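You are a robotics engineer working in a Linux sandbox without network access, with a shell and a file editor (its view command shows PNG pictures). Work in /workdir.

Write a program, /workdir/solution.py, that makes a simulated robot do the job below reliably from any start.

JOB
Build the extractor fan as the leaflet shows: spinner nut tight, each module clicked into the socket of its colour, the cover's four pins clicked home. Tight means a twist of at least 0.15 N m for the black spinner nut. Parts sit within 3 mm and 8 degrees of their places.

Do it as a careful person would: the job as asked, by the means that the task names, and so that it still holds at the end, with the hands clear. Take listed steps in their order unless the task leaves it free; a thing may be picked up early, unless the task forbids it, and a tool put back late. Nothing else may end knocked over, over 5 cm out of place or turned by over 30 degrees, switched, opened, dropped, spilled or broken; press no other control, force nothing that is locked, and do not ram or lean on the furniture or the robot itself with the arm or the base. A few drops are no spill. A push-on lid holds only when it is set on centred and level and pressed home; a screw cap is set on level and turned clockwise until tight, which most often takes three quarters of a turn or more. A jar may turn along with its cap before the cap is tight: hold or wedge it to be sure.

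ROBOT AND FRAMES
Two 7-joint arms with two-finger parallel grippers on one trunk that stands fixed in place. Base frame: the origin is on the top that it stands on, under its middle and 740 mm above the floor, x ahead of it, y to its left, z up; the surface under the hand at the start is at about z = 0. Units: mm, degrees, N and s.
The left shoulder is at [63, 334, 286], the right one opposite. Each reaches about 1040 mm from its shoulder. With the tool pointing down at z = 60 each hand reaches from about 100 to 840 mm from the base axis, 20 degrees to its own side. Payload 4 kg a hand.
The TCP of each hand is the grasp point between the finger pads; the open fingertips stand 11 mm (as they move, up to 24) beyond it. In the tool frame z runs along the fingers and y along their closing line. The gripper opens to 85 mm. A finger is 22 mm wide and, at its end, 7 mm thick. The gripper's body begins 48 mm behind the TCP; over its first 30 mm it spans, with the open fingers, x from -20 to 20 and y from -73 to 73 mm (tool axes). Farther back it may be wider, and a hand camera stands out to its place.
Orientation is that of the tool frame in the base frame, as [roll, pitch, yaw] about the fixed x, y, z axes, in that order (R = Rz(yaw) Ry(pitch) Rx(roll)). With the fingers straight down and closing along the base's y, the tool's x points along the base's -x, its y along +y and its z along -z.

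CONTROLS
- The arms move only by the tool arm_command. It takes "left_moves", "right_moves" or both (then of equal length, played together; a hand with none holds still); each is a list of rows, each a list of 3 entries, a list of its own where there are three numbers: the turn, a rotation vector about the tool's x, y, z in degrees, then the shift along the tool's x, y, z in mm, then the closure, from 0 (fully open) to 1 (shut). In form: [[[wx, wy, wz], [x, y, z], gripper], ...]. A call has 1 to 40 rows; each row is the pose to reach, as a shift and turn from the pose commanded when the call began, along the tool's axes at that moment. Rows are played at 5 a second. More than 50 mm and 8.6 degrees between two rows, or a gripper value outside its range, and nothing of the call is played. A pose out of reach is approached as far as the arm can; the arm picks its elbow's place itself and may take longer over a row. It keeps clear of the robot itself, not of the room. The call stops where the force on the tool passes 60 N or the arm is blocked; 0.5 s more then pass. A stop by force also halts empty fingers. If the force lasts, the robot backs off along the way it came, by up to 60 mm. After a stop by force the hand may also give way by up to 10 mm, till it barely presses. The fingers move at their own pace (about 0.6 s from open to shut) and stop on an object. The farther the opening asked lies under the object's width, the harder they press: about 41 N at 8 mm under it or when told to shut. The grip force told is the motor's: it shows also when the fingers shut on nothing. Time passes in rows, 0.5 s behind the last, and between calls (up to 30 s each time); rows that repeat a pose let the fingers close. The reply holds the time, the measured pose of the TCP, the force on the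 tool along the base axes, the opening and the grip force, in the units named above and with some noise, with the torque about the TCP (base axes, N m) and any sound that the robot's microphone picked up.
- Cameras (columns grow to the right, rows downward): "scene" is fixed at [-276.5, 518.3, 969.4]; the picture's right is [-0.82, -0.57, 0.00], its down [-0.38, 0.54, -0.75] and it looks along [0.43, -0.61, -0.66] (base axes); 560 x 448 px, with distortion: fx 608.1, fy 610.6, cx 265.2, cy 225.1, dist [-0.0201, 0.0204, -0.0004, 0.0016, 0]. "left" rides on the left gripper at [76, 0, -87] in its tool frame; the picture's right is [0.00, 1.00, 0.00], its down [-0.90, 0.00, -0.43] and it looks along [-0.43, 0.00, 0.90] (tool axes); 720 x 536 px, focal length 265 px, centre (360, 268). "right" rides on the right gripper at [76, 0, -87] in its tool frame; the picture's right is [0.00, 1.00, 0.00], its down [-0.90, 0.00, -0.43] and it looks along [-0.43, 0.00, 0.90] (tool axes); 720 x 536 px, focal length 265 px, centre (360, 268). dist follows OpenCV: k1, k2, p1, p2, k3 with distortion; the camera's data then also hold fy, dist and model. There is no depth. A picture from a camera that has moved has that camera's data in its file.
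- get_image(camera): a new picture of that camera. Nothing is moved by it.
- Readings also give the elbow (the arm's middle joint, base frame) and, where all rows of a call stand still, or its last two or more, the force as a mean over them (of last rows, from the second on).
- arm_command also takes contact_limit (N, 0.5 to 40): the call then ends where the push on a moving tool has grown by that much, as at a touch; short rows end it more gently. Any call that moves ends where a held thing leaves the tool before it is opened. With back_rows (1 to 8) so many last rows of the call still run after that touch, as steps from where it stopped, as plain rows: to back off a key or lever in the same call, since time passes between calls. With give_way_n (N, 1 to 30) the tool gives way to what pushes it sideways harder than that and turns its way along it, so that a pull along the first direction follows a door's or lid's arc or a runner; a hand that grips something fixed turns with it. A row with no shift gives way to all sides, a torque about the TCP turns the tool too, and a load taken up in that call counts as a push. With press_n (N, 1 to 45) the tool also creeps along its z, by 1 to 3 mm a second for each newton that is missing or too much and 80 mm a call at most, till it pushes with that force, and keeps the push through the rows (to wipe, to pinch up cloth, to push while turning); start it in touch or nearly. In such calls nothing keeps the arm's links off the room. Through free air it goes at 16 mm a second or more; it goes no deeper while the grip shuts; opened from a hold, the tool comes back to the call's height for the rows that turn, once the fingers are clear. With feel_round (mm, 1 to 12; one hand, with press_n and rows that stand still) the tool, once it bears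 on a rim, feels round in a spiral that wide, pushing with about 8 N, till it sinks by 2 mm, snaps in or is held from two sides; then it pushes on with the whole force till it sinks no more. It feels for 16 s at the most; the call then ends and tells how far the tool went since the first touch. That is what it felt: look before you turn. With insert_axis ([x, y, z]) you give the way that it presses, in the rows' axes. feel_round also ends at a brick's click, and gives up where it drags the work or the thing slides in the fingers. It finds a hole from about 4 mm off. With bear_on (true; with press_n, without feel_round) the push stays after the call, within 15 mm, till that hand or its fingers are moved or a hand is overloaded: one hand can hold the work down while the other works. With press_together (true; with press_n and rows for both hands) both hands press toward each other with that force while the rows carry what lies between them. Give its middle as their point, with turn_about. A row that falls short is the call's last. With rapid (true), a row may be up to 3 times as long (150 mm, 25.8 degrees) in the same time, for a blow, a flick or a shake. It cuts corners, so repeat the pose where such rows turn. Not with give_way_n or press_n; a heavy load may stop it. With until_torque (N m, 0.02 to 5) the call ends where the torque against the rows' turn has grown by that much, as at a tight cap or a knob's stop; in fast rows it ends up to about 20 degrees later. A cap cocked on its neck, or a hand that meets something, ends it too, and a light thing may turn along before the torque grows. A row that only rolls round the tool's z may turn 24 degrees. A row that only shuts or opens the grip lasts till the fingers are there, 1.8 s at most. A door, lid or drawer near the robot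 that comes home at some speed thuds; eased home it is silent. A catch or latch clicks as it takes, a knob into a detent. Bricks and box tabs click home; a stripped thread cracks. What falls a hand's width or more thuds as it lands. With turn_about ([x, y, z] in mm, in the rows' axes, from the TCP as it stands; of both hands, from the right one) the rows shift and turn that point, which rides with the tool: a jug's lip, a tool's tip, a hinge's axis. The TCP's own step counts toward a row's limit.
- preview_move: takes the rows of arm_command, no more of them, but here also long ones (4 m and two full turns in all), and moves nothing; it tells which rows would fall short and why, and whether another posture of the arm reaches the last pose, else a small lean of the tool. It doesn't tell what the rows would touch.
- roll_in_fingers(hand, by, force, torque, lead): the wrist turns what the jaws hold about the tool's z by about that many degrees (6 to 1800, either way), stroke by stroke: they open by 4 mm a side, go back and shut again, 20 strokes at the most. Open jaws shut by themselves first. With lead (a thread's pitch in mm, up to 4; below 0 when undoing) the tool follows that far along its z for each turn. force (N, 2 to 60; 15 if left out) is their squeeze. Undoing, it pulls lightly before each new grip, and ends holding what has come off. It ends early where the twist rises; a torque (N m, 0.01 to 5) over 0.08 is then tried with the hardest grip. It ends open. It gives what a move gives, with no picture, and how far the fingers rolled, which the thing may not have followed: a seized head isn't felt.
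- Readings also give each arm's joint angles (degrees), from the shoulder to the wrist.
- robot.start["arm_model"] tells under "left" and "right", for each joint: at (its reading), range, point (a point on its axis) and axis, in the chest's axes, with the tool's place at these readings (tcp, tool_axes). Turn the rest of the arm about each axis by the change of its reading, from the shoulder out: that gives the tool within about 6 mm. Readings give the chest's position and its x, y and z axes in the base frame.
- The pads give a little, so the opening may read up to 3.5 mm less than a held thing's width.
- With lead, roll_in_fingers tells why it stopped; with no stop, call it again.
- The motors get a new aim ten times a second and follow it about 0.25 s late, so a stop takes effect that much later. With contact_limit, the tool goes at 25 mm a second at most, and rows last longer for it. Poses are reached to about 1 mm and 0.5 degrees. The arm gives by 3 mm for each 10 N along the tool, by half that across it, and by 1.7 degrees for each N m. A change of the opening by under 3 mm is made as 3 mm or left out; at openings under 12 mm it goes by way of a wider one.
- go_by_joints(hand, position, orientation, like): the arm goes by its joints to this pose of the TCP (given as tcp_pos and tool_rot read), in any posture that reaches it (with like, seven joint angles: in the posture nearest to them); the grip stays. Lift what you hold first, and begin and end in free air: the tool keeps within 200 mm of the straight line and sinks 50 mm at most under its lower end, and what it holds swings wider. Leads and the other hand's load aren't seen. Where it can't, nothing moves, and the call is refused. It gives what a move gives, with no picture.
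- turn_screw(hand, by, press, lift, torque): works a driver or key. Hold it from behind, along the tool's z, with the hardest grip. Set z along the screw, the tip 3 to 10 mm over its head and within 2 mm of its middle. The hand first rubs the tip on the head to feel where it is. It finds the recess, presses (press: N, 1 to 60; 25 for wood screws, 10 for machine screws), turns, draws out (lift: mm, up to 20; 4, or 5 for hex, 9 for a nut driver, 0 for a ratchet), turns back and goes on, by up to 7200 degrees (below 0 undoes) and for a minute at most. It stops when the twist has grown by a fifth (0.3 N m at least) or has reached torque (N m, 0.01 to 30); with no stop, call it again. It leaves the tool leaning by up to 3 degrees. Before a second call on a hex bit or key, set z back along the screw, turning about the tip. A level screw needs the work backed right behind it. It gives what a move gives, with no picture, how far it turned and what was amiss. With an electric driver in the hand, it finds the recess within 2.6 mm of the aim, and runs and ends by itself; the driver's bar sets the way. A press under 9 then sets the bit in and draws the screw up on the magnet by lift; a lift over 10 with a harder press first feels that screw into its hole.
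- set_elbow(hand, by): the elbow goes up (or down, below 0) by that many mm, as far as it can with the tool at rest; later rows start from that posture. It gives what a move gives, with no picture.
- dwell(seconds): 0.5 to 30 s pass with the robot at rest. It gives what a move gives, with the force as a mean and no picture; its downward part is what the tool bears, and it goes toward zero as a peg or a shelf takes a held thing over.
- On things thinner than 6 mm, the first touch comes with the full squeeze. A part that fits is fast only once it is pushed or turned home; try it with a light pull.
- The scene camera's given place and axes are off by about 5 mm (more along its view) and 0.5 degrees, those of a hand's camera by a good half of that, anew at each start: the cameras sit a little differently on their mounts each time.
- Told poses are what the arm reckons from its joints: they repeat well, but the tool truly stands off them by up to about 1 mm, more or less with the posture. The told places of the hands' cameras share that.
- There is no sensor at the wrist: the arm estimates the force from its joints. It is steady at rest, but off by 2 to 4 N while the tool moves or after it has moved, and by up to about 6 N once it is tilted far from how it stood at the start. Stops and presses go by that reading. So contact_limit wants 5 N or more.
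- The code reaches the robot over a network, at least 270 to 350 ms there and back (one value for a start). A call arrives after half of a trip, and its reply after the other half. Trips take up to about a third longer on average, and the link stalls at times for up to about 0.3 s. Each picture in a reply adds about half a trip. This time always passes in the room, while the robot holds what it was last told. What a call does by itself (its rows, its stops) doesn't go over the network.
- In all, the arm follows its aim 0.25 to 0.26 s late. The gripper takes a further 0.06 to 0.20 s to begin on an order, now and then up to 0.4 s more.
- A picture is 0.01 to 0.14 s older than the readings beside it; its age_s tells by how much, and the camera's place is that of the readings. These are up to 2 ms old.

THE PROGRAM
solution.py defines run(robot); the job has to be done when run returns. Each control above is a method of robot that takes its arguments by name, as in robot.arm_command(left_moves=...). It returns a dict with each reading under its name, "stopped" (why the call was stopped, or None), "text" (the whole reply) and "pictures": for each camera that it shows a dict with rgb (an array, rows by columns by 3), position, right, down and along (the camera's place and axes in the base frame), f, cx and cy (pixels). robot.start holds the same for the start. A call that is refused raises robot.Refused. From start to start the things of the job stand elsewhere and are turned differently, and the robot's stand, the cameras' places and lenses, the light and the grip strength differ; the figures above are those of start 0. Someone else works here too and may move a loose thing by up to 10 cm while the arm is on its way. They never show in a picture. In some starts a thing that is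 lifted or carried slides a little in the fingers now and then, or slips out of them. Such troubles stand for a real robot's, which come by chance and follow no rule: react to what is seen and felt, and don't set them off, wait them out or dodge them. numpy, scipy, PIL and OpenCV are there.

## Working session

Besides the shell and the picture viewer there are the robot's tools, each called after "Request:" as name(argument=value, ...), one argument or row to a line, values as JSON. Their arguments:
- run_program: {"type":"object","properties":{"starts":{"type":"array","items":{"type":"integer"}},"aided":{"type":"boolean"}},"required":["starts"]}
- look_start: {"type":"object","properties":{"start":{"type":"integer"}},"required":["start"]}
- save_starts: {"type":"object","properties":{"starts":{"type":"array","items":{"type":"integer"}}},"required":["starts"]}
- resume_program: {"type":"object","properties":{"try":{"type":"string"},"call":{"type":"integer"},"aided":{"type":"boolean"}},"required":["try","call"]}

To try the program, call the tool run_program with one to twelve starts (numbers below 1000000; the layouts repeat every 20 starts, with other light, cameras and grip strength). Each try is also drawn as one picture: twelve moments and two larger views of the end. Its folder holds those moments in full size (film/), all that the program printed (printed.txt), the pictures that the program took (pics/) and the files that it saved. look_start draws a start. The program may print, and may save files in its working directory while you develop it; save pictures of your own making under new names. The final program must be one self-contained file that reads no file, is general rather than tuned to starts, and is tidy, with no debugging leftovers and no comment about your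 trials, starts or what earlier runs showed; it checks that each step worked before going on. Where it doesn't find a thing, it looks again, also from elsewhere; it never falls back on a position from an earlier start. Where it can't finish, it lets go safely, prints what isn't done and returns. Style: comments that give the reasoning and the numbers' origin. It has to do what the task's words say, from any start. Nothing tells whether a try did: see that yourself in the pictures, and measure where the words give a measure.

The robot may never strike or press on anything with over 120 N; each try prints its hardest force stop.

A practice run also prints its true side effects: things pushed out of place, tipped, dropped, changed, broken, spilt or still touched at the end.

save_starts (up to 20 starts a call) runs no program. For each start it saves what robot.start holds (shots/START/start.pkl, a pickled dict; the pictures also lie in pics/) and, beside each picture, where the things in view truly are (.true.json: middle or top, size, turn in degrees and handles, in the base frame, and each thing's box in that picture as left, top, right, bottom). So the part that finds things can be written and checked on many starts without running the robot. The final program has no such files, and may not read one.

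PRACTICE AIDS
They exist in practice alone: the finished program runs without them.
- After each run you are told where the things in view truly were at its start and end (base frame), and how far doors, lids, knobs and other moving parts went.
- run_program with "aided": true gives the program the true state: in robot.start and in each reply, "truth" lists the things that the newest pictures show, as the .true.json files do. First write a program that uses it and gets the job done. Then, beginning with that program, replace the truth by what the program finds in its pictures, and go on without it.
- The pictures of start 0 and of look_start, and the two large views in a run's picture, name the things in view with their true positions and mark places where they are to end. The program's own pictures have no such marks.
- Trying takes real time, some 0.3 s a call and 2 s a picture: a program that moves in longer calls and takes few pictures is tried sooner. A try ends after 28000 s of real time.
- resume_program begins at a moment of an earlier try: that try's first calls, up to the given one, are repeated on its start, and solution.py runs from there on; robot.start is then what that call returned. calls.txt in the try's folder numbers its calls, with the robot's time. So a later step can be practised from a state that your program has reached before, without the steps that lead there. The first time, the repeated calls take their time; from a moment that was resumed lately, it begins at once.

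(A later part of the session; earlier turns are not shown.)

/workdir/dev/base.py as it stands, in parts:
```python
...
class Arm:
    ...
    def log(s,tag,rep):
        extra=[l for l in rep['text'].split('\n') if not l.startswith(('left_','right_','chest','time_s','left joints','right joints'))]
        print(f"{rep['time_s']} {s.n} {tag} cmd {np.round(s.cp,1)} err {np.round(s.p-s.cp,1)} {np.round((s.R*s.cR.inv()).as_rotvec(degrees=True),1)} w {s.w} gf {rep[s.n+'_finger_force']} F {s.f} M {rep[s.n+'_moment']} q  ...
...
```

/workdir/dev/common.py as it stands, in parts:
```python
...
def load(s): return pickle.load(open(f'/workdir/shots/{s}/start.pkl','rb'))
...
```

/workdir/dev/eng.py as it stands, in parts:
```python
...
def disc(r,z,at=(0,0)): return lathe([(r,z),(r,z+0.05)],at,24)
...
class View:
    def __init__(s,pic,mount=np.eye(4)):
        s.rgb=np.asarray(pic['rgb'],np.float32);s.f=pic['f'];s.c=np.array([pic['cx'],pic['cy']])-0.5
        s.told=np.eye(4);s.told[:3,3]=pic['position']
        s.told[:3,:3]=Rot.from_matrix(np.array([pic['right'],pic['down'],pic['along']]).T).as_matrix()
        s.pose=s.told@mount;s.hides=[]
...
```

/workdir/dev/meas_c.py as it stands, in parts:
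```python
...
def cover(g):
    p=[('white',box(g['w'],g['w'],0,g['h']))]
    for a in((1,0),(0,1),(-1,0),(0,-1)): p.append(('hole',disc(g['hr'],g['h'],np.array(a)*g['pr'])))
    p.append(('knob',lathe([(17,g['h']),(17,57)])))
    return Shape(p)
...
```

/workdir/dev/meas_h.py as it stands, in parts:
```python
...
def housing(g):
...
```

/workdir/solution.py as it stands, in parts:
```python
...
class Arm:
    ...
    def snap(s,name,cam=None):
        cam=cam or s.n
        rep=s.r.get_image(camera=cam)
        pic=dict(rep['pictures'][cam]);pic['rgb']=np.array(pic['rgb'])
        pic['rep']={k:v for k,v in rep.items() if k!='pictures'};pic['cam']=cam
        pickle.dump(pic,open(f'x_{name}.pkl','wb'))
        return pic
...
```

View /workdir/v/a25.png

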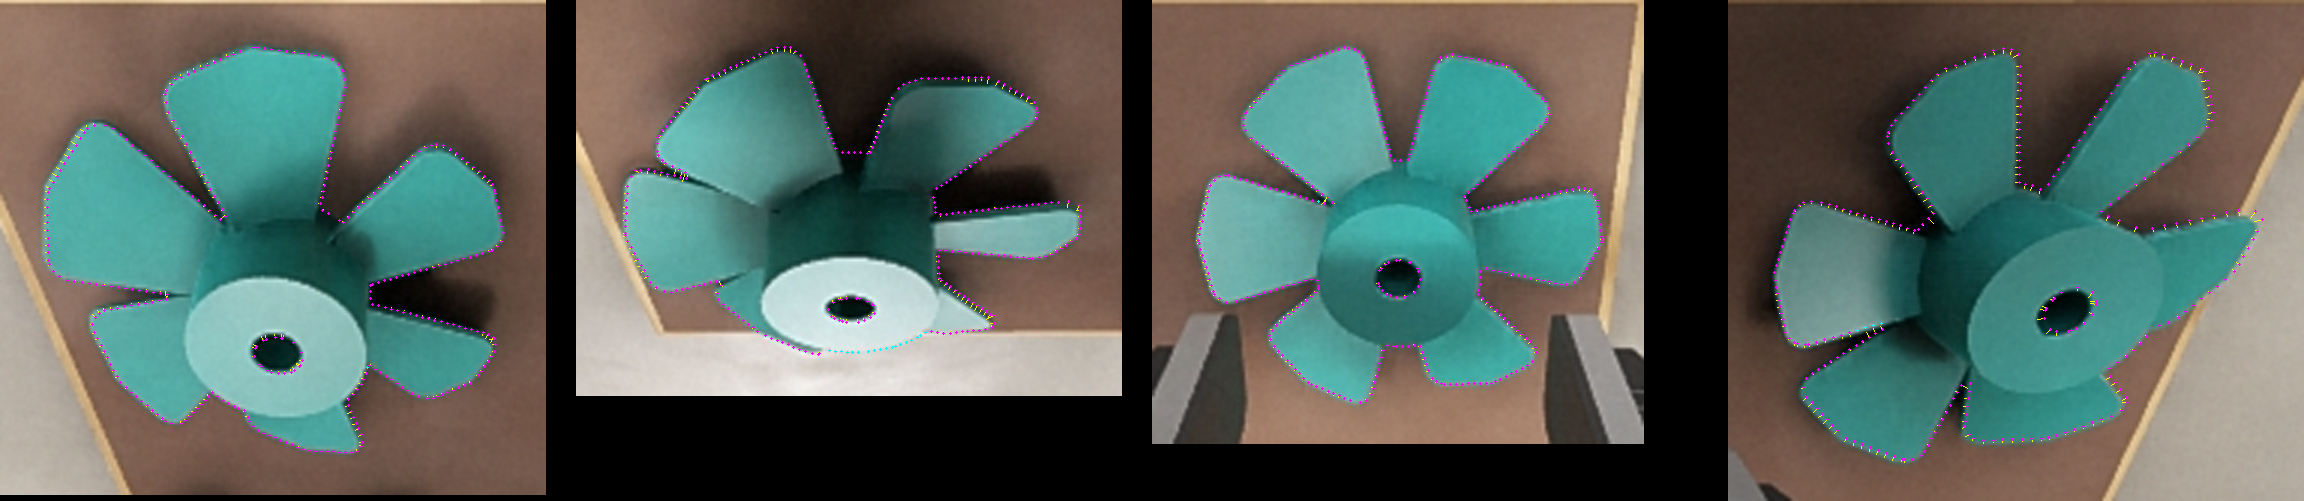

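```bash
mkdir -p /workdir/src; cd /workdir/src; cat > 1_geometry.py <<'E'
"""Builds the extractor fan: motor, impeller, nut, four modules, cover, four pins.

Every part is found by its colour, measured by fitting its outline to the hand cameras' pictures,
measured again in the fingers just over its place, and set in by touch. Lengths are in mm, angles
in degrees; a pose is a 4 x 4 matrix in the base frame unless said otherwise.
"""
from dataclasses import dataclass
from itertools import product

import cv2
import numpy as np
from numpy.linalg import inv, norm
from scipy.spatial import ConvexHull
from scipy.spatial.transform import Rotation


class Setback(Exception):
    """A step didn't work out; it may be tried again."""


# ------------------------------------------------------------------------------------- geometry

def frame(shift=(0, 0, 0), turn=(0, 0, 0)):
    """The pose of a shift and a rotation vector."""
    pose = np.eye(4)
    pose[:3, :3] = Rotation.from_rotvec(np.array(turn, float), degrees=True).as_matrix()
    pose[:3, 3] = shift
    return pose


def turn_of(pose):
    return Rotation.from_matrix(pose[:3, :3]).as_rotvec(degrees=True)


def apply(pose, points):
    return np.asarray(points, float) @ pose[:3, :3].T + pose[:3, 3]


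def spun(pose, angle):
    """The pose turned about its own z."""
    return pose @ frame(turn=(0, 0, angle))


def raised(pose, height):
    return frame((0, 0, height)) @ pose


def bearing(vector):
    return np.degrees(np.arctan2(vector[1], vector[0]))


def yaw_of(pose):
    """The turn about the vertical, read off the y axis, which stays level when a tool leans."""
    return bearing(pose[:3, 1]) - 90


def tilt_of(pose):
    return np.degrees(np.arccos(np.clip(pose[2, 2], -1, 1)))


def wrap(angle, period=360):
    return (angle + period / 2) % period - period / 2


def ramp(value, low, high):
    return np.clip((value - low) / (high - low), 0, 1)


def box(length, width, bottom, top, bevel=0.0):
    return np.array([(i * (length / 2 - a), j * (width / 2 - b), z)
                     for i, j in product((-1, 1), repeat=2)
                     for a, b, c in ((0, bevel, bevel), (bevel, 0, bevel), (bevel, bevel, 0))
                     for z in (bottom + c, top - c)])


def lathe(profile, at=(0, 0), sides=24):
    """The corners of a round body, from (radius, height) pairs."""
    return np.array([(at[0] + r * np.cos(a), at[1] + r * np.sin(a), z) for r, z in profile
                     for a in np.arange(sides) * 2 * np.pi / sides])


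def hole(radius, height, at=(0, 0)):
    """A hole is drawn as a thin dark disc."""
    return 'hole', lathe([(radius, height), (radius, height + 0.05)], at)


class Shape:
    """A body made of convex pieces, each given as (stuff, corners)."""

    def __init__(self, pieces):
        self.stuff = np.array([stuff for stuff, _ in pieces])
        self.corners = np.vstack([corners for _, corners in pieces])
        planes, edges, owner, self.first = [], [], [], []
        for piece, (_, corners) in enumerate(pieces):
            hull = ConvexHull(corners)
            self.first.append(sum(map(len, planes)))
            planes.append(np.unique(hull.equations.round(5), axis=0))
            for face, side in product(range(len(hull.simplices)), range(3)):
                other = hull.neighbors[face, side]
                normals = hull.equations[[face, other], :3]
                if face < other and norm(normals[0] - normals[1]) > 1e-4:
                    edges.append([*corners[np.delete(hull.simplices[face], side)], *normals])
                    owner.append(piece)
        self.planes, self.edges, self.owner = np.vstack(planes), np.array(edges), np.array(owner)

    def gap(self, points):
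        """How near the nearest of the points comes (a lower bound; below 0 inside)."""
        beyond = points @ self.planes[:, :3].T + self.planes[:, 3]
        return np.maximum.reduceat(beyond, self.first, axis=1).min()

    def cast(self, eye, points):
        """For the rays from eye to points: the share of the way to the first hit, and its stuff."""
        rate = (points - eye) @ self.planes[:, :3].T
        rate[abs(rate) < 1e-9] = 1e-9
        way = -(self.planes[:, :3] @ eye + self.planes[:, 3]) / rate
        enter = np.maximum.reduceat(np.where(rate < 0, way, 0), self.first, axis=1)
        leave = np.minimum.reduceat(np.where(rate > 0, way, np.inf), self.first, axis=1)
        enter[enter >= leave] = np.inf
        return enter.min(1), self.stuff[enter.argmin(1)]

    def outline(self, eye, spacing):
        """Points on the pieces' silhouettes, spacing radians apart, with outward normals and stuff."""
        a, b, one, other = self.edges.transpose(1, 0, 2)
        rim = (((eye - a) * one).sum(1) > 0) != (((eye - a) * other).sum(1) > 0)
        a, b, away, owner = a[rim], b[rim], (one + other)[rim], self.owner[rim]
        out = np.cross(b - a, a - eye)
        size = np.maximum(norm(out, axis=1), 1e-9)
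        out *= (np.sign((out * away).sum(1)) / size)[:, None]
        span = size / ((a - eye) ** 2).sum(1)
        stops = np.arange(spacing / 2, span.sum() - 1e-9, spacing)
        edge = np.searchsorted(span.cumsum(), stops)
        share = (span.cumsum()[edge] - stops) / span[edge]
        return a[edge] + share[:, None] * (b - a)[edge], out[edge], self.stuff[owner[edge]]


E
cat > 2_kit.py <<'E'
# -------------------------------------------------------------------------------------- the kit
# The sizes were measured on the parts from several camera views. The housing's frame lies in the
# middle of its plate's top; a part's frame lies in the middle of its foot.

SOCKETS = {'red': (-58, -56), 'green': (58, -56), 'orange': (-58, 56), 'blue': (58, 56)}
POSTS = [(66, 0), (0, 66), (-66, 0), (0, -66)]
PLATE_HEIGHT = 44       # of the plate's top over the work board, on its two blocks
SOCKET_HEIGHT = 7.4
POST_HEIGHT = 36
BUILT_HEIGHT = 61       # nothing stands higher over the plate than a pin that is not yet pressed
THREAD_PITCH = 1.25


def housing_shape():
    pieces = [('plain', box(160, 160, -3, 0))]
    pieces += [('plain', box(124, 26, -PLATE_HEIGHT, -3) + (0, y, 0)) for y in (-67, 67)]
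    wall = [(23.7, 29.6, 0), (23.7, 29.6, SOCKET_HEIGHT), (20.6, 26.6, SOCKET_HEIGHT),
            (19, 25, 6.6), (19, 25, 0)]
    signs = [(1, 1), (-1, 1), (-1, -1), (1, -1), (1, 1)]
    for (colour, (x, y)), side in product(SOCKETS.items(), range(4)):
        pieces.append((colour, np.array([(x + i * length / 2, y + j * width / 2, z)
                                         for length, width, z in wall for i, j in signs[side:side + 2]])))
    pieces += [('plain', lathe([(7.5, 0), (7.5, POST_HEIGHT)], post, 12)) for post in POSTS]
    return Shape(pieces)


def impeller_shape():
    rim = [(14, 7), (36.8, 13.7), (38.8, 13.4), (40.3, 11.7), (43.1, 0.5)]
    blade = apply(frame((0, 0, 5.9), (17.5, 0, 0)),
                  [(r, side * half, z) for r, half in rim for side in (-1, 1) for z in (-0.8, 0.8)])
    return Shape([('teal', lathe([(16, 0), (16, 23)])), hole(4.25, 23)]
                 + [('teal', apply(frame(turn=(0, 0, 30 + 60 * k)), blade)) for k in range(6)])


HOUSING = housing_shape()
IMPELLER = impeller_shape()
MOTOR = Shape([('black', box(36, 36, 0, 22, 0.7)), ('orange', lathe([(17, 22), (17, 28)])),
               ('steel', lathe([(11, 28), (11, 32.5)])),
               ('steel', lathe([(4, 32.5), (4, 65), (3, 66)], sides=12))])
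NUT = Shape([('black', lathe([(13, 0), (13, 11.5), (9.5, 16)]))])
COVER = Shape([('white', box(167.2, 167.2, 0, 42)), ('plain', lathe([(17, 42), (17, 57)]))]
              + [hole(4, 42, post) for post in POSTS])
PIN = Shape([('grey', lathe([(9, 18), (9, 26.2), (7.3, 28)])),
             ('grey', lathe([(1.8, 0), (3, 3), (3, 18)], sides=12))])


@dataclass(eq=False)
class Part:
    name: str
    shape: Shape
    colour: str         # what it is searched by: a patch of this colour ...
    patch: tuple        # ... of this radius, at this height
    period: float       # it looks the same after this turn; 0 if round
    grip: float         # the fingertips' height over its foot when it is held
    widths: tuple       # its width there: one if round, else along its y and its x
    home: tuple         # its place in the housing's frame
    entry: float        # so far over its place it meets what guides it
    loose: float = 0    # so far over its place it stops until it is screwed or pressed home
    pose: np.ndarray = None     # where it was last seen
    seat: np.ndarray = None     # once it is fitted: its pose in the housing's frame

    @property
    def height(self):
        return self.shape.corners[:, 2].max()


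def kit():
    """The parts in the leaflet's order."""
    parts = [Part('motor', MOTOR, 'orange', (16, 26), 90, 36.5, (8,), (0, 0, -40), 14),
             Part('impeller', IMPELLER, 'teal', (34, 10), 60, 14, (32,), (0, 0, -7), 33),
             Part('nut', NUT, 'black', (13, 10), 0, 2.6, (26,), (0, 0, 16), 10, 7)]
    parts += [Part(f'{colour} module', Shape([(colour, box(18, 24, 0, 26, 0.6))]), colour, (12, 18),
                   180, 12, (24, 18), (*at, 0), SOCKET_HEIGHT, 6.3) for colour, at in SOCKETS.items()]
    parts += [Part('cover', COVER, 'louvres', (45, 42), 180, 44.5, (34,), (0, 0, -3), 39)]
    parts += [Part(f'pin {number}', PIN, 'grey', (9, 26), 0, 19.5, (18,), (*post, 23), 16, 10)
              for number, post in enumerate(POSTS, 1)]
    return parts


E
cat > 3_seeing.py <<'E'
# --------------------------------------------------------------------------------------- seeing
# Colours are compared as logarithms of red, green and blue, so that brightness drops out.

# Directions of the strong colours in the plane (log red/green, log green/blue).
HUES = {'red': (1, 0), 'orange': (0.6, 0.8), 'green': (-0.8, 0.6), 'blue': (-0.55, -0.83), 'teal': (-1, 0)}

# For each stuff, two mixes of the log colours; at its outline at least one of them falls outward,
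# whether the brown board, wood or white plastic lies behind.
DARK, COLD = (-0.7, -0.7, -0.7), (-1.2, -0.3, 0.6)
CUES = {'red': [(1, -1, 0)] * 2, 'orange': [(1, 0, -1)] * 2, 'green': [(-0.5, 1, -0.5)] * 2,
        'blue': [(-1, 0, 1)] * 2, 'teal': [(-1, 1, 0)] * 2, 'white': [(0.4, 0.4, 0.5)] * 2,
        'black': [(-1.5, 0, 0.5), (-1, 0, 1)], 'steel': [(-1, 0, 1)] * 2,
        'grey': [COLD, (-1, 0, 1)], 'hole': [DARK] * 2}

# Pictures are searched as plan views of the table in front of the robot, in cells of 2 mm.
CELL, PLAN_CORNER, PLAN_SIZE = 2.0, np.array([60.0, -800.0]), (330, 700)
FINGER_ROW = 292        # the fingers fill a hand camera's picture from this row down


def to_cell(xy):
    return (np.asarray(xy)[..., :2] - PLAN_CORNER) / CELL


def to_place(cell):
    return np.asarray(cell) * CELL + PLAN_CORNER


def blur(plan, sigma):
    return cv2.GaussianBlur(np.float32(plan), (0, 0), sigma / CELL)


def peaks(plan, least, count):
    """The places of a plan's highest local peaks."""
    plan = np.float32(plan)
    rows, columns = np.nonzero((plan >= cv2.dilate(plan, np.ones((9, 9)))) & (plan > least))
    return [to_place((columns[k], rows[k])) for k in np.argsort(-plan[rows, columns])[:count]]


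class View:
    """A hand camera's picture. hides lists what rides in front of it, as (shape, pose)."""

    def __init__(self, picture, mount, hides):
        self.rgb = np.asarray(picture['rgb'], np.float32)
        self.focal = picture['f']
        self.centre = np.array([picture['cx'], picture['cy']]) - 0.5
        told = frame(picture['position'])
        told[:3, :3] = Rotation.from_matrix(
            np.transpose([picture['right'], picture['down'], picture['along']])).as_matrix()
        self.pose, self.hides = told @ mount, hides
        self.tint = np.zeros(3, np.float32)

    def pixels(self, points):
        seen = apply(inv(self.pose), points)
        return self.focal * seen[..., :2] / np.maximum(seen[..., 2:], 1e-3) + self.centre

    def sample(self, pixels):
        pixels = np.float32(pixels)
        return cv2.remap(self.rgb, pixels[..., 0], pixels[..., 1], cv2.INTER_LINEAR,
                         borderMode=cv2.BORDER_REPLICATE)

    def logs(self, rgb):
        return np.log(rgb + 12) - self.tint     # the 12 keeps the grain in black parts small

    def plan(self, level):
        """The log colours on a level plane, and which of its cells the picture shows."""
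        grid = to_place(np.stack(np.meshgrid(*map(np.arange, PLAN_SIZE)), -1))
        pixels = self.pixels(np.dstack([grid, np.full(grid.shape[:2], level)]))
        shown = ((pixels > 0) & (pixels < (self.rgb.shape[1] - 1, FINGER_ROW))).all(-1)
        return self.logs(self.sample(np.clip(pixels, -1, 1e4))), shown

    def visible_outline(self, shape, pose, others):
        """The shape's outline as far as it shows: points, outward normals, stuff, and its share."""
        eye = apply(inv(pose), self.pose[:3, 3])
        points, out, stuff = shape.outline(eye, 2 / self.focal)
        out = out * norm(points - eye, axis=1, keepdims=True) / self.focal    # one pixel long
        keep = np.isin(stuff, list(CUES)) & (shape.cast(eye, points - 0.6 * out)[1] == stuff)
        for beyond in (0.3, 1.5):
            way, behind = shape.cast(eye, points + beyond * out)
            keep &= np.isinf(way) | ((way > 0.97) & (behind != stuff))
        whole = max(keep.sum(), 1)
        points, out, stuff = apply(pose, points[keep]), out[keep] @ pose[:3, :3].T, stuff[keep]
        pixels = self.pixels(points)
        keep = ((pixels > 4) & (pixels < np.subtract(self.rgb.shape[1::-1], 5))).all(1)
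        for (other, where), side in product([*others, *self.hides], (-2, 2)):
            back = inv(where)
            keep &= other.cast(apply(back, self.pose[:3, 3]), apply(back, points + side * out))[0] > 0.99
        return points[keep], out[keep], stuff[keep], keep.sum() / whole

    def edges(self, points, out, stuff, reach, cues):
        """Searches across an outline, reach pixels each way, for the edge in the picture.

        Gives the edge's offset in pixels, whether it is a clear one, and how the outline moves
        across itself in pixels for each mm that its point moves.
        """
        pixels = self.pixels(points)
        ray = points - self.pose[:3, 3]
        along = self.pixels(points + 0.01 * np.cross(ray, out)) - pixels
        along /= norm(along, axis=1, keepdims=True)
        across = along[:, ::-1] * (1, -1)
        across *= np.sign(((self.pixels(points + out) - pixels) * across).sum(1, keepdims=True))
        steps = np.arange(-reach - 2, reach + 2.01, 0.5)
        line = pixels[:, None] + steps[:, None] * across[:, None]
        profile = sum(self.sample(line + k * along[:, None]) for k in (-1, 0, 1)) / 3
        cue = np.einsum('psc,pkc->psk', self.logs(profile), [cues[name] for name in stuff])
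        fall = (cue[:, 2:-6] - cue[:, 6:-2]).max(2)
        best = (fall * (1 - 0.4 * (steps[4:-4] / reach) ** 2)).argmax(1)
        each = np.arange(len(points))
        # A blurred edge lies where the two colours beside it mix half and half.
        window = profile[each[:, None], best[:, None] + np.arange(9)]
        window -= window[:, -2:].mean(1, keepdims=True)
        step = window[:, :2].mean(1)
        inside = np.einsum('psc,pc->ps', window, step) / np.maximum((step ** 2).sum(1), 1)[:, None]
        offset = steps[best + 4] + 0.5 * (np.clip(inside, 0, 1).sum(1) - 4.5)
        slope = np.column_stack([across * self.focal, -(across * (pixels - self.centre)).sum(1)])
        slope = slope @ self.pose[:3, :3].T / (ray @ self.pose[:3, 2])[:, None]
        return offset, fall[each, best] > 0.08, slope


def likeness(logs, colour):
    """From 0 to 1, how well log colours go with a colour's name."""
    warm, yellow = logs[..., 0] - logs[..., 1], logs[..., 1] - logs[..., 2]
    if colour in HUES:
        a, b = HUES[colour]
        strength = a * warm + b * yellow - 1.2 * abs(a * yellow - b * warm)
        return ramp(strength, 0.3, 0.6) if colour == 'orange' else ramp(strength, 0.15, 0.4)
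    if colour == 'brown':
        return ramp(warm, 0.1, 0.16) * ramp(warm - yellow, -0.05, 0.02) * ramp(warm, 0.7, 0.6)
    return ramp(warm + yellow, 0.3, 0.1) * ramp(np.hypot(warm, yellow), 0.45, 0.3)


@dataclass
class Match:
    pose: np.ndarray
    support: float      # the share of the visible outline that lies on edges, in the worst view
    shown: float        # the share of the outline that is visible, in the best view
    mount: np.ndarray   # the correction to the camera's mount, if one was asked for


def fit(shape, pose, views, leeway, reaches=(6, 4, 2.5, 2), others=(), axes=None, mount=0, cues=CUES):
    """Moves a shape until its outline lies on the pictures' edges (robust Gauss-Newton).

    leeway is how far the pose may be off: three shifts and three turns, along axes (a pose; else
    the shape's own). mount is the same for the camera's mount. others may hide the shape.
    """
    def levers(points, slope, about):
        turning = np.radians(np.cross(points - about[:3, 3], slope))
        return np.hstack([slope @ about[:3, :3], turning @ about[:3, :3]])

    stiffness = np.maximum(np.r_[leeway, np.ones(6) * mount], 1e-4) ** -2.0
    pivot = np.eye(4) if axes is None else inv(pose) @ axes
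    moved, correction = np.zeros(12), np.eye(4)
    for reach in reaches:
        rows, offsets, clear, source, shown = [], [], [], [], 0
        for number, view in enumerate(views):
            points, out, stuff, share = view.visible_outline(shape, pose, others)
            if len(points) >= 10:
                offset, found, slope = view.edges(points, out, stuff, reach, cues)
                rows.append(np.hstack([levers(points, slope, pose @ pivot), -levers(points, slope, view.pose)]))
                offsets += list(offset)
                clear += list(found)
                source += [number] * len(points)
                shown = max(shown, share)
        if not rows:
            return Match(pose, 0, 0, correction)
        rows, offsets, clear, source = np.vstack(rows), np.array(offsets), np.array(clear), np.array(source)
        step = np.zeros(12)
        for scale in np.geomspace(reach / 2, 0.4, 8):
            weighted = rows.T * (clear / (1 + ((offsets - rows @ step) / scale) ** 2))
            step = np.linalg.solve(weighted @ rows + np.diag(stiffness), weighted @ offsets - stiffness * moved)
        moved += step
        pose = pose @ pivot @ frame(step[:3], step[3:6]) @ inv(pivot)
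        shift = frame(step[6:9], step[9:])
        correction = correction @ shift
        for view in views:
            view.pose = view.pose @ shift
    agrees = clear & (abs(offsets - rows @ step) < 1)
    return Match(pose, min(agrees[source == k].mean() for k in set(source)), shown, correction)


def spot_housing(view, level):
    """A rough pose of the housing, from its four coloured sockets lying in their pattern."""
    logs, shown = view.plan(level + SOCKET_HEIGHT / 2)
    plans = {colour: blur(likeness(logs, colour) * shown, 9) for colour in SOCKETS}
    best, pose = 0.03, None
    for yaw in range(0, 360, 5):
        score = np.inf
        for colour, at in SOCKETS.items():
            x, y, _ = apply(frame(turn=(0, 0, yaw)), (*at, 0)) / CELL
            score = np.minimum(score, np.roll(plans[colour], (-round(y), -round(x)), (0, 1)))
        if score.max() > best:
            best, pose = score.max(), frame((*peaks(score, 0, 1)[0], level), (0, 0, yaw))
    return pose


def spot_board(views, level):
    """The four corners of the brown work board."""
    brown = 0
    for view in views:
        logs, shown = view.plan(level)
        brown = np.maximum(brown, blur(likeness(logs, 'brown') * shown, 4))
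    _, labels, sizes, _ = cv2.connectedComponentsWithStats(np.uint8(brown > 0.6))
    if len(sizes) < 2:
        return None
    cells = np.argwhere(labels == 1 + sizes[1:, cv2.CC_STAT_AREA].argmax())[:, ::-1]
    return to_place(cv2.boxPoints(cv2.minAreaRect(np.float32(cells))))


def spot_part(view, part, level, region):
    """Rough poses at which the part may stand on a level, within a region of the plan."""
    radius, height = part.patch
    logs, shown = view.plan(level + height)
    if part.colour == 'louvres':
        # Only the louvres have strong edges that all run one way over a wide patch.
        down, right = np.gradient(logs.mean(2))
        grain = (right + 1j * down) ** 2 * cv2.erode(np.uint8(shown), np.ones((5, 5)))
        grain = blur(grain.real, radius / 2) + 1j * blur(grain.imag, radius / 2)
        return [frame((*at, level), (0, 0, np.angle(grain[tuple(to_cell(at).astype(int)[::-1])], deg=True) / 2))
                for at in peaks(abs(grain) * region, 0.005, 2)]
    like = likeness(logs, part.colour) * shown
    contrast = blur(like, radius / 2) - blur(like, radius * 1.3)
    turns = np.arange(0, part.period, 30 if part.period > 60 else 20) if part.period else [0]
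    return [frame((*at, level), (0, 0, yaw)) for at in peaks(contrast * region, 0.08, 6) for yaw in turns]


E
echo done
```

```text
done
```

```bash
cd /workdir/src; python - <<'E'
s=open('2_kit.py').read()
s=s.replace("""    pieces = [('plain', box(160, 160, -3, 0))]
    pieces += [('plain', box(124, 26, -PLATE_HEIGHT, -3) + (0, y, 0)) for y in (-67, 67)]
""","""    ring = lathe([(1, 0)], sides=16)
    duct, edge = 46 * ring, 80 * ring / abs(ring).max(1, keepdims=True)
    pieces = [('plain', np.array([rim[j] + (0, 0, z) for rim in (duct, edge) for j in (k - 1, k)
                                  for z in (-3, 0)])) for k in range(16)]       # the plate
    pieces += [('plain', box(43, 43, -43, -26))]                                # the motor's seat
    pieces += [('plain', box(124, 26, -PLATE_HEIGHT, -3) + (0, y, 0)) for y in (-67, 67)]
""")
s=s.replace("""             ('grey', lathe([(1.8, 0), (3, 3), (3, 18)], sides=12))])
""","""             ('grey', lathe([(1.8, 0), (3, 3), (3, 18)], sides=12))])
PIN_IN_RACK = Shape([('grey', lathe([(9, 18), (9, 26.2), (7.3, 28)])), ('plain', lathe([(14, 0), (14, 18)]))])
""")
open('2_kit.py','w').write(s)
E
cat > 4_hand.py <<'E'
# ---------------------------------------------------------------------------------------- hands

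CAMERA = np.array([76, 0, -87])     # in the tool's frame
WRIST = 309.5                       # from the TCP back to the wrist's centre (from arm_model)
REACH = (260, 715)                  # from shoulder to wrist, with the elbow 4 degrees off its stops


def tip_length(width):
    """How far the fingertips stand beyond the TCP: they swing on links 57 mm long."""
    return np.sqrt(57.15 ** 2 - (width / 2 - 6.5) ** 2) - 33.4


def tool_pose(at, yaw, lean=0):
    """Fingers down, the camera opposite to the yaw's bearing; a lean lowers the camera."""
    return frame(at, (0, 0, yaw)) @ frame(turn=(0, 180 - lean, 0))


def finger_corners(width):
    """The convex pieces of both fingers in the tool's frame: pad, back and inner link."""
    face, tip = width / 2, tip_length(width)
    pieces = [[(11, face, tip), (11, face + 8, tip), (11, face, tip - 38), (11, face + 8, tip - 38)],
              [(8, face + 8, tip - 6), (8, face + 14, tip - 10), (15, face + 8, -48), (15, face + 31, -40)],
              [(20, face, tip - 40), (20, face + 16, tip - 40), (20, 0, -55), (20, 30, -55)]]
    return [np.array([(i * x, side * y, z) for x, y, z in piece for i in (-1, 1)])
            for piece in pieces for side in (-1, 1)]


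def hand_points(width):
    """Points on the fingers and on the underside of the hand camera, in the tool's frame."""
    return np.vstack([*finger_corners(width), list(product((65, 100), (-45, 0, 45), (-70,)))])


class Hand:
    """One arm with its gripper and camera."""

    def __init__(self, robot, side):
        self.robot, self.side = robot, side
        model = robot.start['arm_model'][side]
        self.shoulder = np.add(robot.start['chest position'], (*model['point'][0][:2], 0))
        # +1 if the last joint's reading grows with the tool's yaw
        self.sense = -np.sign(np.dot(model['axis'][6], model['tool_axes'][2]))
        self.mount, self.tint = np.eye(4), None
        self.closure = 0.0
        self.load = self.held = None    # the part in the fingers, and its pose in the tool's frame
        self.heard = ''
        self.read(robot.start)

    def read(self, reply):
        self.pose = frame(reply[f'{self.side}_tcp_pos'])
        self.pose[:3, :3] = Rotation.from_euler('xyz', reply[f'{self.side}_tool_rot'], degrees=True).as_matrix()
        self.width = reply[f'{self.side}_grip_width']
        self.last_joint = reply[f'{self.side}_joint angles'][6]
        self.heard += reply.get('heard') or ''
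        return reply['stopped']

    def bearing(self, point):
        return bearing(point[:2] - self.shoulder[:2])

    def strain(self, pose):
        """How awkward a pose is for this arm; infinite if it can't take it."""
        wrist = apply(pose, (0, 0, -WRIST))
        # The last joint is at its middle with the camera turned away from the shoulder.
        twist = abs(wrap(yaw_of(pose) - self.bearing(wrist) - 180))
        from_other_arm = norm(wrist[:2] - self.shoulder[:2] * (1, -1))
        if twist > 135 or from_other_arm < 150 or not REACH[0] < norm(wrist - self.shoulder) < REACH[1]:
            return np.inf
        return (twist / 90) ** 2

    def play(self, poses, **options):
        """Plays poses as rows, 20 a call so that none turns by half a circle. Tells why it stopped."""
        start = self.pose
        for first in range(0, len(poses), 20):
            steps = [inv(start) @ pose for pose in poses[first:first + 20]]
            rows = [[turn_of(step).tolist(), step[:3, 3].tolist(), self.closure] for step in steps]
            stopped = self.read(self.robot.arm_command(**{f'{self.side}_moves': rows}, **options))
            if self.load and self.width < min(self.load.widths) - 5:
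                lost, self.load = self.load, None
                lost.pose = self.pose @ self.held
                raise Setback(f'the {lost.name} slipped out of the fingers')
            if stopped:
                return stopped
            start = start @ steps[-1]
        return None

    def move(self, *goals, pace=40):
        """Goes through free air to the goals in straight lines, pace mm a row."""
        poses, here, joint = [], self.pose, self.last_joint
        for goal in goals:
            # Turn the way round that keeps the last joint within its range.
            swing = wrap(self.bearing(goal[:3, 3]) - self.bearing(here[:3, 3]))
            turn = min(wrap(yaw_of(goal) - yaw_of(here)) + np.array([0, -360, 360]),
                       key=lambda angle: abs(joint + self.sense * (angle - swing)))
            joint += self.sense * (turn - swing)
            rest = turn_of(inv(here) @ frame(turn=(0, 0, -turn)) @ goal)
            shift = goal[:3, 3] - here[:3, 3]
            count = int(max(norm(shift) / pace, (abs(turn) + norm(rest)) / 8)) + 1
            for share in np.arange(1, count + 1) / count:
                poses.append(frame(turn=(0, 0, share * turn)) @ here @ frame(turn=share * rest))
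                poses[-1][:3, 3] = here[:3, 3] + share * shift
            here = goal
        stopped = self.play(poses + [here])
        if stopped or norm(self.pose[:3, 3] - here[:3, 3]) > 8:
            raise Setback(f'the {self.side} hand did not arrive ({stopped or "out of reach"})')

    def settle(self, goal):
        """Goes slowly to a near goal and takes out the millimetre by which the arm misses it."""
        for _ in range(3):
            self.move(goal, pace=6)
            if norm(self.pose[:2, 3] - goal[:2, 3]) < 0.4:
                break

    def lower(self, depth, force, pace=2):
        """Goes straight down until the push has grown by force. Tells whether it did."""
        count = int(abs(depth) / pace) + 1
        return bool(self.play([raised(self.pose, -depth * (k + 1) / count) for k in range(count)],
                              contact_limit=force))

    def open_to(self, width):
        self.load = None
        self.closure = float(np.clip(1 - width / 85, 0, 1))
        self.play([self.pose] * 2)

    def roll(self, by, **options):
        """Screws what lies between the jaws. They end open."""
        self.load = None
        stopped = self.read(self.robot.roll_in_fingers(hand=self.side, by=by, force=15, lead=THREAD_PITCH,
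                                                       **options))
        self.closure = 1 - self.width / 85
        return stopped

    def look(self):
        fingers = Shape([('plain', corners) for corners in finger_corners(self.width)])
        view = View(self.robot.get_image(camera=self.side)['pictures'][self.side], self.mount,
                    [(fingers, self.pose)])
        if self.tint is None:
            # The first picture is a wide one; its brighter parts are the grey table and white things.
            logs = view.logs(view.rgb[:FINGER_ROW].reshape(-1, 3))
            logs = logs[logs.max(1) < np.log(260)]
            bright = logs[logs.mean(1) > np.median(logs.mean(1))]
            self.tint = np.median(bright - bright.mean(1, keepdims=True), axis=0)
        view.tint = self.tint
        return view


E
cat > 5_job.py <<'E'
# -------------------------------------------------------------------------------------- the job

GOOD = 0.6      # a thing counts as seen when this share of its outline lies on edges
TOUCH = 7       # N: the lightest push that stands out from the arm's own reading error
ATTEMPTS = 6


class Job:
    def __init__(self, robot):
        self.hands = [Hand(robot, 'left'), Hand(robot, 'right')]
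        self.parts = kit()
        self.motor, self.impeller, self.nut, *_, self.cover = self.parts[:-len(POSTS)]
        self.housing = self.board = None    # the housing's pose; the board's corners
        self.level = 9.0                    # the board's top; measured once the housing is found
        self.at_work = set(self.hands)      # the hands that aren't parked

    # ---- what stands where

    def things(self, but=None):
        """All that is known to stand about, as (shape, pose)."""
        things = [(HOUSING, self.housing)] if self.housing is not None else []
        for part in self.parts:
            carrier = next((hand for hand in self.hands if hand.load is part), None)
            if part is but:
                continue
            if carrier:
                things.append((part.shape, carrier.pose @ carrier.held))
            elif part.seat is not None:
                things.append((part.shape, self.housing @ part.seat))
            elif part.pose is not None:
                things.append((part.shape, part.pose))
        return things

    def off_board(self, points):
        """How far each point lies outside the board's outline (below 0 inside)."""
        sides = ConvexHull(self.board).equations
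        return (points[..., :2] @ sides[:, :2].T + sides[:, 2]).max(-1)

    def room(self, pose, width, but=None):
        """The gap that a hand has to all around it when it comes down to a pose."""
        points = apply(pose, hand_points(width))
        # Things beside the board aren't looked at; they are taken to rise as steeply as the leaflet.
        gaps = [((points[:, 2] - self.level) / 2 + 20 - self.off_board(points)).min()]
        points = np.vstack([points + (0, 0, up) for up in (0, 20, 40)])
        gaps += [shape.gap(apply(inv(where), points)) for shape, where in self.things(but)
                 if norm(where[:2, 3] - pose[:2, 3]) < 250]
        return min(gaps)

    def place(self, part):
        """Where a part belongs. The shaft stands where the part before sits, within its play."""
        below = {self.impeller: self.motor, self.nut: self.impeller}.get(part)
        at = apply(below.seat, (0, 0, below.height))[:2] if below else part.home[:2]
        return self.housing @ frame((*at, part.home[2]))

    # ---- getting about

    def park(self, hand):
        """Takes a hand beyond its end of the board, where it is out of the other's way."""
        ends = self.board[:, 1] if self.board is not None else np.array([-500, 100])
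        at = np.array([390, ends.max() + 130 if hand.side == 'left' else ends.min() - 110, 280])
        self.travel(hand, tool_pose(at, hand.bearing(at) + 180), alone=False)
        self.at_work.discard(hand)

    def travel(self, hand, goal, alone=True):
        """Takes a hand up, over everything and down to a goal; the other makes way first."""
        if alone:
            for other in self.at_work - {hand}:
                self.park(other)
        self.at_work.add(hand)
        clear = self.level + PLATE_HEIGHT + BUILT_HEIGHT + 34 + (hand.load.grip if hand.load else 0)
        up, over = (raised(pose, max(0, clear - pose[2, 3])) for pose in (hand.pose, goal))
        if norm(goal[:2, 3] - hand.pose[:2, 3]) < 6 and norm(turn_of(inv(hand.pose) @ goal)) < 6:
            hand.move(goal, pace=25)
        else:
            hand.move(up, over, goal, pace=25 if hand.load else 45)

    def viewpoint(self, hand, target, distance, around=180, lean=0):
        """A pose from which the camera has the target well above the fingers, or None."""
        ray = np.array([-np.sin(np.radians(9)), 0, np.cos(np.radians(9))])
        for extra in (0, 10, 20, -10, 30, -20):
            pose = tool_pose(target, hand.bearing(target) + around, lean + extra) @ frame(-distance * ray - CAMERA)
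            if hand.strain(pose) < np.inf and (self.board is None or self.room(pose, 60) > 0):
                return pose
        return None

    def look_at(self, target, distance, hand=None, around=180, lean=0):
        """A view of a point, by the given hand or else the one that gets there best."""
        target = np.asarray(target, float)
        hands = [hand] if hand else sorted(self.hands, key=lambda h: norm(h.pose[:2, 3] - target[:2]))
        for turn, hand in product((0, -60, 60), hands):
            pose = self.viewpoint(hand, target, distance, around + turn, lean)
            if pose is not None:
                self.travel(hand, pose)
                return hand.look()
        raise Setback(f'no hand can look at {target.round()}')

    # ---- finding things

    def track(self, *views):
        """Updates the housing's pose, for it slides a little whenever it is worked on."""
        covered = self.cover.seat is not None
        shape, within = (COVER, self.cover.seat) if covered else (HOUSING, np.eye(4))
        others = [thing for thing in self.things() if thing[0] not in (shape, HOUSING)]
        match = fit(shape, self.housing @ within, views, (5, 5, 1, 0.2, 0.2, 4), (10, 6, 3, 2), others)
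        if match.support < GOOD:
            raise Setback('the housing is not where it was')
        self.housing = match.pose @ inv(within)

    def find_housing(self):
        """Searches the table in front of both arms."""
        for around, y in product((180, 110), (-200, 100, -450)):
            view = self.look_at((300, y, 0), 400, around=around)
            guess = spot_housing(view, self.level + PLATE_HEIGHT)
            if guess is not None:
                match = fit(HOUSING, guess, [view], (8, 8, 4, 0.3, 0.3, 5), (8, 5, 3, 2))
                if match.support > GOOD:
                    self.housing = match.pose
                    return view
        raise Setback('the housing was not found')

    def calibrate(self, hand):
        """Finds how the camera sits on its mount: seen from all sides, the housing must agree."""
        views = [self.look_at(self.housing[:3, 3], 200, hand, around, lean)
                 for around, lean in ((265, 0), (180, 25), (95, 0))]
        match = fit(HOUSING, self.housing, views, (8, 8, 5, 0.2, 0.2, 4), (10, 6, 4, 3, 2, 2),
                    mount=(3, 3, 3, 0.4, 0.4, 0.4))
        if match.support < GOOD:
            raise Setback(f'the {hand.side} camera could not be calibrated')
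        hand.mount, self.housing = hand.mount @ match.mount, match.pose
        self.level = self.housing[2, 3] - PLATE_HEIGHT

    def recognise(self, view, part):
        """The part's pose if a view shows it standing on the board, or None."""
        shape, level = (PIN_IN_RACK, self.level + 2) if part.shape is PIN else (part.shape, self.level)
        cells = to_place(np.stack(np.meshgrid(*map(np.arange, PLAN_SIZE)), -1))
        others = self.things(but=part)
        best, found = GOOD, None
        for guess in spot_part(view, part, level, self.off_board(cells) < 10):
            if any(other is part.shape and norm(where[:3, 3] - guess[:3, 3]) < 12 for other, where in others):
                continue
            near = [thing for thing in others if norm(thing[1][:2, 3] - guess[:2, 3]) < 200]
            match = fit(shape, guess, [view], (6, 6, 0.5, 0, 0, 15), (8, 5, 3, 2), near)
            if match.shown > 0.6 and match.support > best:
                best, found = match.support, match.pose
        return found

    def survey(self):
        """Finds the housing and the board, calibrates both cameras and notes where the parts are."""
        views = [self.find_housing()]
        self.level = self.housing[2, 3] - PLATE_HEIGHT
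        for hand in reversed(self.hands):
            views.append(self.look_at(self.housing[:3, 3] + (0, np.sign(hand.shoulder[1]) * 170, 0), 300, hand))
            self.board = spot_board(views, self.level)
            if self.board is None:
                raise Setback('the board was not found')
            self.calibrate(hand)
        for view, part in product(reversed(views), self.parts):
            if part.pose is None:
                part.pose = self.recognise(view, part)

    def search(self, part):
        """Looks over the whole board for a part, stretch by stretch and from several sides."""
        middle = self.board.mean(0)
        length = max(np.diff(self.board[:3], axis=0), key=norm)
        for around, share in product((180, 100, 260), (-0.3, 0, 0.3)):
            part.pose = self.recognise(self.look_at((*(middle + share * length), self.level), 300, around=around),
                                       part)
            if part.pose is not None:
                return
        raise Setback(f'the {part.name} was not found')

    # ---- taking a part

    def ways_in(self, hand, part, held):
        """The tool poses that put a held part in its place. It keeps its turn as far as it can."""
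        place = self.place(part)
        if part.period:
            off = yaw_of(part.pose) - yaw_of(place)
            return [spun(place, off - wrap(off, part.period)) @ inv(held)]
        return [spun(place, yaw) @ inv(held) for yaw in range(0, 360, 15)]

    def best_grip(self, part):
        """The hand, tool pose and width by which a part is best taken and brought to its place."""
        turns = range(0, 360, 15 if len(part.widths) == 1 else 90)
        best = (np.inf, None)
        for lean, hand, turn in product((0, 10, 20, -10, 30, -20), self.hands, turns):
            width = part.widths[turn // 90 % len(part.widths)]
            # A leaning finger dips with one corner; the part then sits nearer to that corner.
            aside = 4 * np.sign(lean)
            point = apply(part.pose, (0, 0, part.grip + 7 * abs(np.sin(np.radians(lean)))))
            pose = tool_pose(point, yaw_of(part.pose) + turn, lean) @ frame((-aside, 0, -tip_length(width)))
            cost = abs(lean) / 3 + hand.strain(pose)
            if cost < best[0]:
                cost += min(map(hand.strain, self.ways_in(hand, part, inv(pose) @ part.pose)))
            if cost < best[0]:
                cost += max(0, 8 - self.room(pose, width + 16, but=part)) ** 2 / 4
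            if cost < best[0]:
                best = (cost, (hand, pose, width))
        if best[1] is None:
            raise Setback(f'the {part.name} is out of reach')
        return best[1]

    def sight(self, part):
        """Looks at a part from close above, by the hand that is to take it. It may have been moved."""
        for _ in range(4):
            if part.pose is None:
                self.search(part)
            expected, hand = part.pose, self.best_grip(part)[0]
            view = self.look_at(apply(expected, (0, 0, part.height)), 215, hand)
            part.pose = self.recognise(view, part)
            if part.pose is not None and norm(part.pose[:3, 3] - expected[:3, 3]) < 50:
                return view
        raise Setback(f'the {part.name} was not seen from close by')

    def take(self, part):
        """Grips a part and lifts it. Gives the hand that holds it."""
        first = self.sight(part)
        hand, grip, width = self.best_grip(part)
        within = inv(part.pose) @ grip
        hover = part.height - part.grip + 15
        hand.closure = 1 - (width + 16) / 85
        self.travel(hand, raised(grip, hover))
        views, others = [first, hand.look()], self.things(but=part)
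        shape = PIN_IN_RACK if part.shape is PIN else part.shape
        match = fit(shape, part.pose, views, (3, 3, 1, 0, 0, 5), others=others)
        if match.support < GOOD:
            raise Setback(f'the {part.name} has been moved')
        part.pose = fit(shape, match.pose, views[1:], (1, 1, 0, 0, 0, 2), (3, 2), others).pose
        grip = part.pose @ within
        hand.settle(raised(grip, hover - 8))
        hand.lower(hand.pose[2, 3] - grip[2, 3], TOUCH, pace=4)
        if hand.pose[2, 3] > grip[2, 3] + 3:
            raise Setback(f'the fingers met something over the {part.name}')
        hand.open_to(0)
        if abs(hand.width - width) > 3.5:
            raise Setback(f'the fingers closed on {hand.width:.0f} mm, not on the {part.name}')
        hand.load, hand.held = part, inv(hand.pose) @ part.pose
        hand.held[1, 3] = 0     # the jaws have centred it
        hand.move(raised(hand.pose, 22), pace=6)
        return hand

    # ---- setting it in

    def check_load(self, hand, view):
        """Measures how the part lies in the fingers now: it may have slid or swung between the pads."""
        part = hand.load
        pads = hand.pose @ frame((0, 0, tip_length(hand.width) - 4))
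        twist = 5 if len(part.widths) == 1 else 1
        match = fit(part.shape, hand.pose @ hand.held, [view], (2, 0.7, 2, 0.7, 4, twist), (10, 6, 3, 2), axes=pads)
        if match.support < GOOD:
            raise Setback(f'the {part.name} does not lie well in the fingers')
        hand.held = inv(hand.pose) @ match.pose

    def set_in(self, hand, part):
        """Carries the held part to its place and lowers it until it rests there."""
        def goal(height):
            return raised(self.ways_in(hand, part, hand.held)[way], height)

        def height():
            return (inv(self.place(part)) @ hand.pose @ hand.held)[2, 3]

        costs = [hand.strain(pose) + max(0, 8 - self.room(raised(pose, part.loose), hand.width + 16, part))
                 for pose in self.ways_in(hand, part, hand.held)]
        way = np.argmin(costs)
        self.travel(hand, goal(part.entry + 14))
        for _ in range(3):
            view = hand.look()
            self.check_load(hand, view)
            if part is not self.cover:      # the cover hides the housing; that was measured just before
                self.track(view)
            hand.settle(goal(part.entry + 5))
            hand.lower(height() - part.loose + 5, TOUCH)
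            if part.loose + 1.5 < height() < part.entry - 3:
                hand.lower(height() - part.loose + 10, 15)      # it is in its guide, but sticks
            if height() < part.loose + 2:
                return
            hand.move(raised(hand.pose, part.entry + 14 - height()), pace=6)
        raise Setback(f'the {part.name} does not go in')

    def let_go(self, hand):
        part = hand.load
        part.pose = hand.pose @ hand.held
        hand.open_to(hand.width + 16)
        hand.move(raised(hand.pose, part.height - part.grip + 22), pace=10)

    def inspect(self, hand, part):
        """Measures from two viewpoints how a part sits; gives its pose relative to its place."""
        views = [hand.look(), self.look_at(apply(self.place(part), (0, 0, part.height)), 190, hand, lean=15)]
        if part is not self.cover:
            self.track(*views)
        others = [] if part is self.cover else self.things(but=part)
        match = fit(part.shape, part.pose, views, (2, 2, 3, 2, 2, 8), others=others)
        if match.support < GOOD - 0.1:
            raise Setback(f'the {part.name} is not seen in its place')
        part.pose = match.pose
        return inv(self.place(part)) @ part.pose

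    def accept(self, hand, part, height=0.0):
        """Counts a part as fitted if it sits well within the 3 mm and 8 degrees asked for."""
        off = self.inspect(hand, part)
        miss = norm(off[:3, 3] - (0, 0, height))
        turn = max(tilt_of(off), abs(wrap(yaw_of(off), part.period)) if part.period else 0)
        if miss > 2.3 or turn > 6:
            raise Setback(f'the {part.name} sits {miss:.1f} mm and {turn:.0f} degrees off')
        part.seat = inv(self.housing) @ part.pose

    def press(self, part):
        """Presses a part from above with shut fingertips, harder each time, until it has clicked."""
        def goal(yaw, lean):
            # Pressed a little toward the middle, the housing can't tip off its blocks.
            top = apply(self.housing, (*np.multiply(part.home[:2], 0.98), part.home[2] + part.height))
            return tool_pose(top, yaw, lean) @ frame((0, 0, -tip_length(0)))

        hand, *posture = min(product(self.hands, yaw_of(self.housing) + np.arange(0, 360, 90), (0, 5)),
                             key=lambda way: way[0].strain(goal(*way[1:])) + way[2])
        hand.closure, hand.heard = 1.0, ''
        self.travel(hand, raised(goal(*posture), part.loose + 15))
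        self.track(hand.look())
        hand.settle(raised(goal(*posture), part.loose + 4))
        for force in (22, 31, 40):
            # The arm gives by up to 0.6 mm for each newton.
            hand.lower(hand.pose[2, 3] - goal(*posture)[2, 3] + 0.7 * force, force)
            if 'snap' in hand.heard:
                break
        part.pose = frame((0, 0, hand.pose[2, 3] - goal(*posture)[2, 3] - (inv(self.place(part)) @ part.pose)[2, 3])) @ part.pose
        hand.move(raised(hand.pose, 25), pace=10)
        return hand

    # ---- the nut

    def hold_housing(self, hand):
        """Grips a post from outside, leaning far over to leave the shaft to the other hand."""
        def grip(post):
            inward = bearing(self.housing[:3, :3] @ (*np.negative(post), 0))
            return tool_pose(apply(self.housing, (*post, 24)), inward, 38) @ frame((0, 0, -12))

        post = min(POSTS, key=lambda at: abs(wrap(yaw_of(grip(at)) + 90 * np.sign(hand.shoulder[1]))))
        hand.closure = 1 - 36 / 85
        self.travel(hand, grip(post) @ frame((0, 0, -60)), alone=False)
        self.track(hand.look())
        hand.move(grip(post) @ frame((0, 0, -20)), pace=10)
        hand.settle(grip(post))
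        hand.open_to(0)
        if abs(hand.width - 15) > 3.5:
            raise Setback('the post was not caught')

    def tighten(self, hand):
        """Runs the nut down, then turns it tight while the other hand holds the housing."""
        nut, holder = self.nut, next(other for other in self.hands if other is not hand)
        hand.roll(1750)     # 6.1 of its 7 mm: the loose housing would turn along with a tight nut
        nut.pose = raised(self.place(nut), 1.3)
        hand.open_to(44)
        hand.move(raised(hand.pose, 45), pace=10)
        if self.inspect(hand, nut)[2, 3] > 3.5:
            raise Setback('the nut did not take the thread')

        def grip():
            # The strokes run from this yaw 70 degrees on, with the camera away from the holding hand.
            top = apply(self.place(nut), (0, 0, nut.grip + 1 + tip_length(26)))
            return tool_pose(top, 145 - 90 * np.sign(holder.shoulder[1]))

        self.travel(hand, raised(grip(), 70))
        self.hold_housing(holder)
        self.track(hand.look())
        hand.move(raised(grip(), 20), pace=10)
        tight = 0
        for _ in range(16):
            hand.settle(grip())
            tight = tight + 1 if hand.roll(70, torque=0.4) else 0
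            if tight == 2:
                break
        hand.open_to(44)
        hand.move(raised(hand.pose, 45), pace=10)
        holder.open_to(36)
        holder.move(holder.pose @ frame((0, 0, -60)), pace=10)
        self.park(holder)
        if not tight:
            raise Setback('the nut did not come tight')

    # ---- the whole

    def fit_part(self, part):
        if part is self.cover:
            self.sight(part)
            self.track(self.look_at(self.housing[:3, 3], 200, self.best_grip(part)[0]))
        hand = self.take(part)
        self.set_in(hand, part)
        if part is self.nut:
            self.tighten(hand)
        elif part.loose:
            hand.heard = ''
            hand.lower(part.loose + 8, 15)
            self.let_go(hand)
            if 'snap' not in hand.heard:
                hand = self.press(part)
        else:
            self.let_go(hand)
        self.accept(hand, part)
        if part is self.cover:      # from here on its holes stand for the posts
            seat = spun(frame(part.home), yaw_of(part.seat) - wrap(yaw_of(part.seat), 180))
            self.housing, part.seat = part.pose @ inv(seat), seat

    def build(self):
        self.survey()
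        for part in self.parts:
            self.fit_part(part)
            print(f'{part.name}: fitted')


def run(robot):
    job = Job(robot)
    job.build()
    for hand in list(job.at_work):
        job.park(hand)
E
cat > ../dev/hook.py <<'E'


# ======== development only
import pickle as _pk, time as _t, traceback as _tb, inspect as _in
_LOG=[];_run=run;_fit=fit
class _Rec:
    def __init__(s,r): s.r=r;s.start=r.start;s.Refused=r.Refused;s.n=0;_LOG.append(('start',{},r.start))
    def __getattr__(s,k):
        def f(**kw):
            rep=getattr(s.r,k)(**kw);_LOG.append((k,kw,rep));s.n+=1
            if k!='get_image':
                a=kw.get('hand') or ('left' if 'left_moves' in kw else 'right')
                who=[x.function for x in _in.stack(0)[1:6] if x.function not in('play',)]
                extra=' '.join(l for l in rep['text'].split('\n') if not l.startswith(('left_','right_','chest','time_s')))
                extra=extra.replace('the force on the tool changed by as much as was asked','touch').replace("; the commanded pose now lies on the row's line, as far along as the tool got",'')
                print(f"#{s.n} {rep['time_s']} {a[0]} {'<'.join(who[:3])} {rep[a+'_tcp_pos']} y{wrap(rep[a+'_tool_rot'][2]+180):.0f} w{rep[a+'_grip_width']} F{rep[a+'_wrist_force']} q{[round(x) for x in rep[a+'_joint angles']]} {kw.get('contact_limit','')} {extra[:200]}")
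            return rep
        return f
def _name(sh):
    return next((k for k,v in globals().items() if v is sh),sh.stuff[0])
def fit(shape,pose,views,*a,**k):
    m=_fit(shape,pose,views,*a,**k);who=_in.stack(0)[1].function
    if who!='recognise' or m.support>0.45:
        print(f"   fit {who} {_name(shape)} n{len(_LOG)-1} sup {m.support:.2f} shown {m.shown:.2f} at {m.pose[:3,3].round(1)} yaw {yaw_of(m.pose):.1f} tilt {tilt_of(m.pose):.1f} moved {(m.pose[:3,3]-pose[:3,3]).round(1)}",
              *([m.mount[:3,3].round(1),turn_of(m.mount).round(2)] if k.get('mount') else []))
    return m
def run(robot):
    t=_t.time();r=_Rec(robot)
    try: _run(r)
    except Exception: print(_tb.format_exc()[-900:])
    finally:
        for k,kw,rep in _LOG:
            for p in rep['pictures'].values(): p['rgb']=np.array(p['rgb'])
        if not hasattr(robot,'replay'): _pk.dump(_LOG,open('x_log.pkl','wb'))
        print('real',round(_t.time()-t),'cpu',round(_t.process_time()))
E
cat > ../dev/build.sh <<'E'
#!/bin/bash
cd /workdir; cat src/[1-9]_*.py > dev/sol.py; cp dev/sol.py solution.py
[ "$1" = clean ] || cat dev/hook.py >> solution.py
python -c "import solution" && wc -l solution.py
E
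chmod +x ../dev/build.sh; ../dev/build.sh; df -h /workdir | tail -1
```

```text
1036 solution.py
/dev/vda        252G  1.8G   80G   3% /
```

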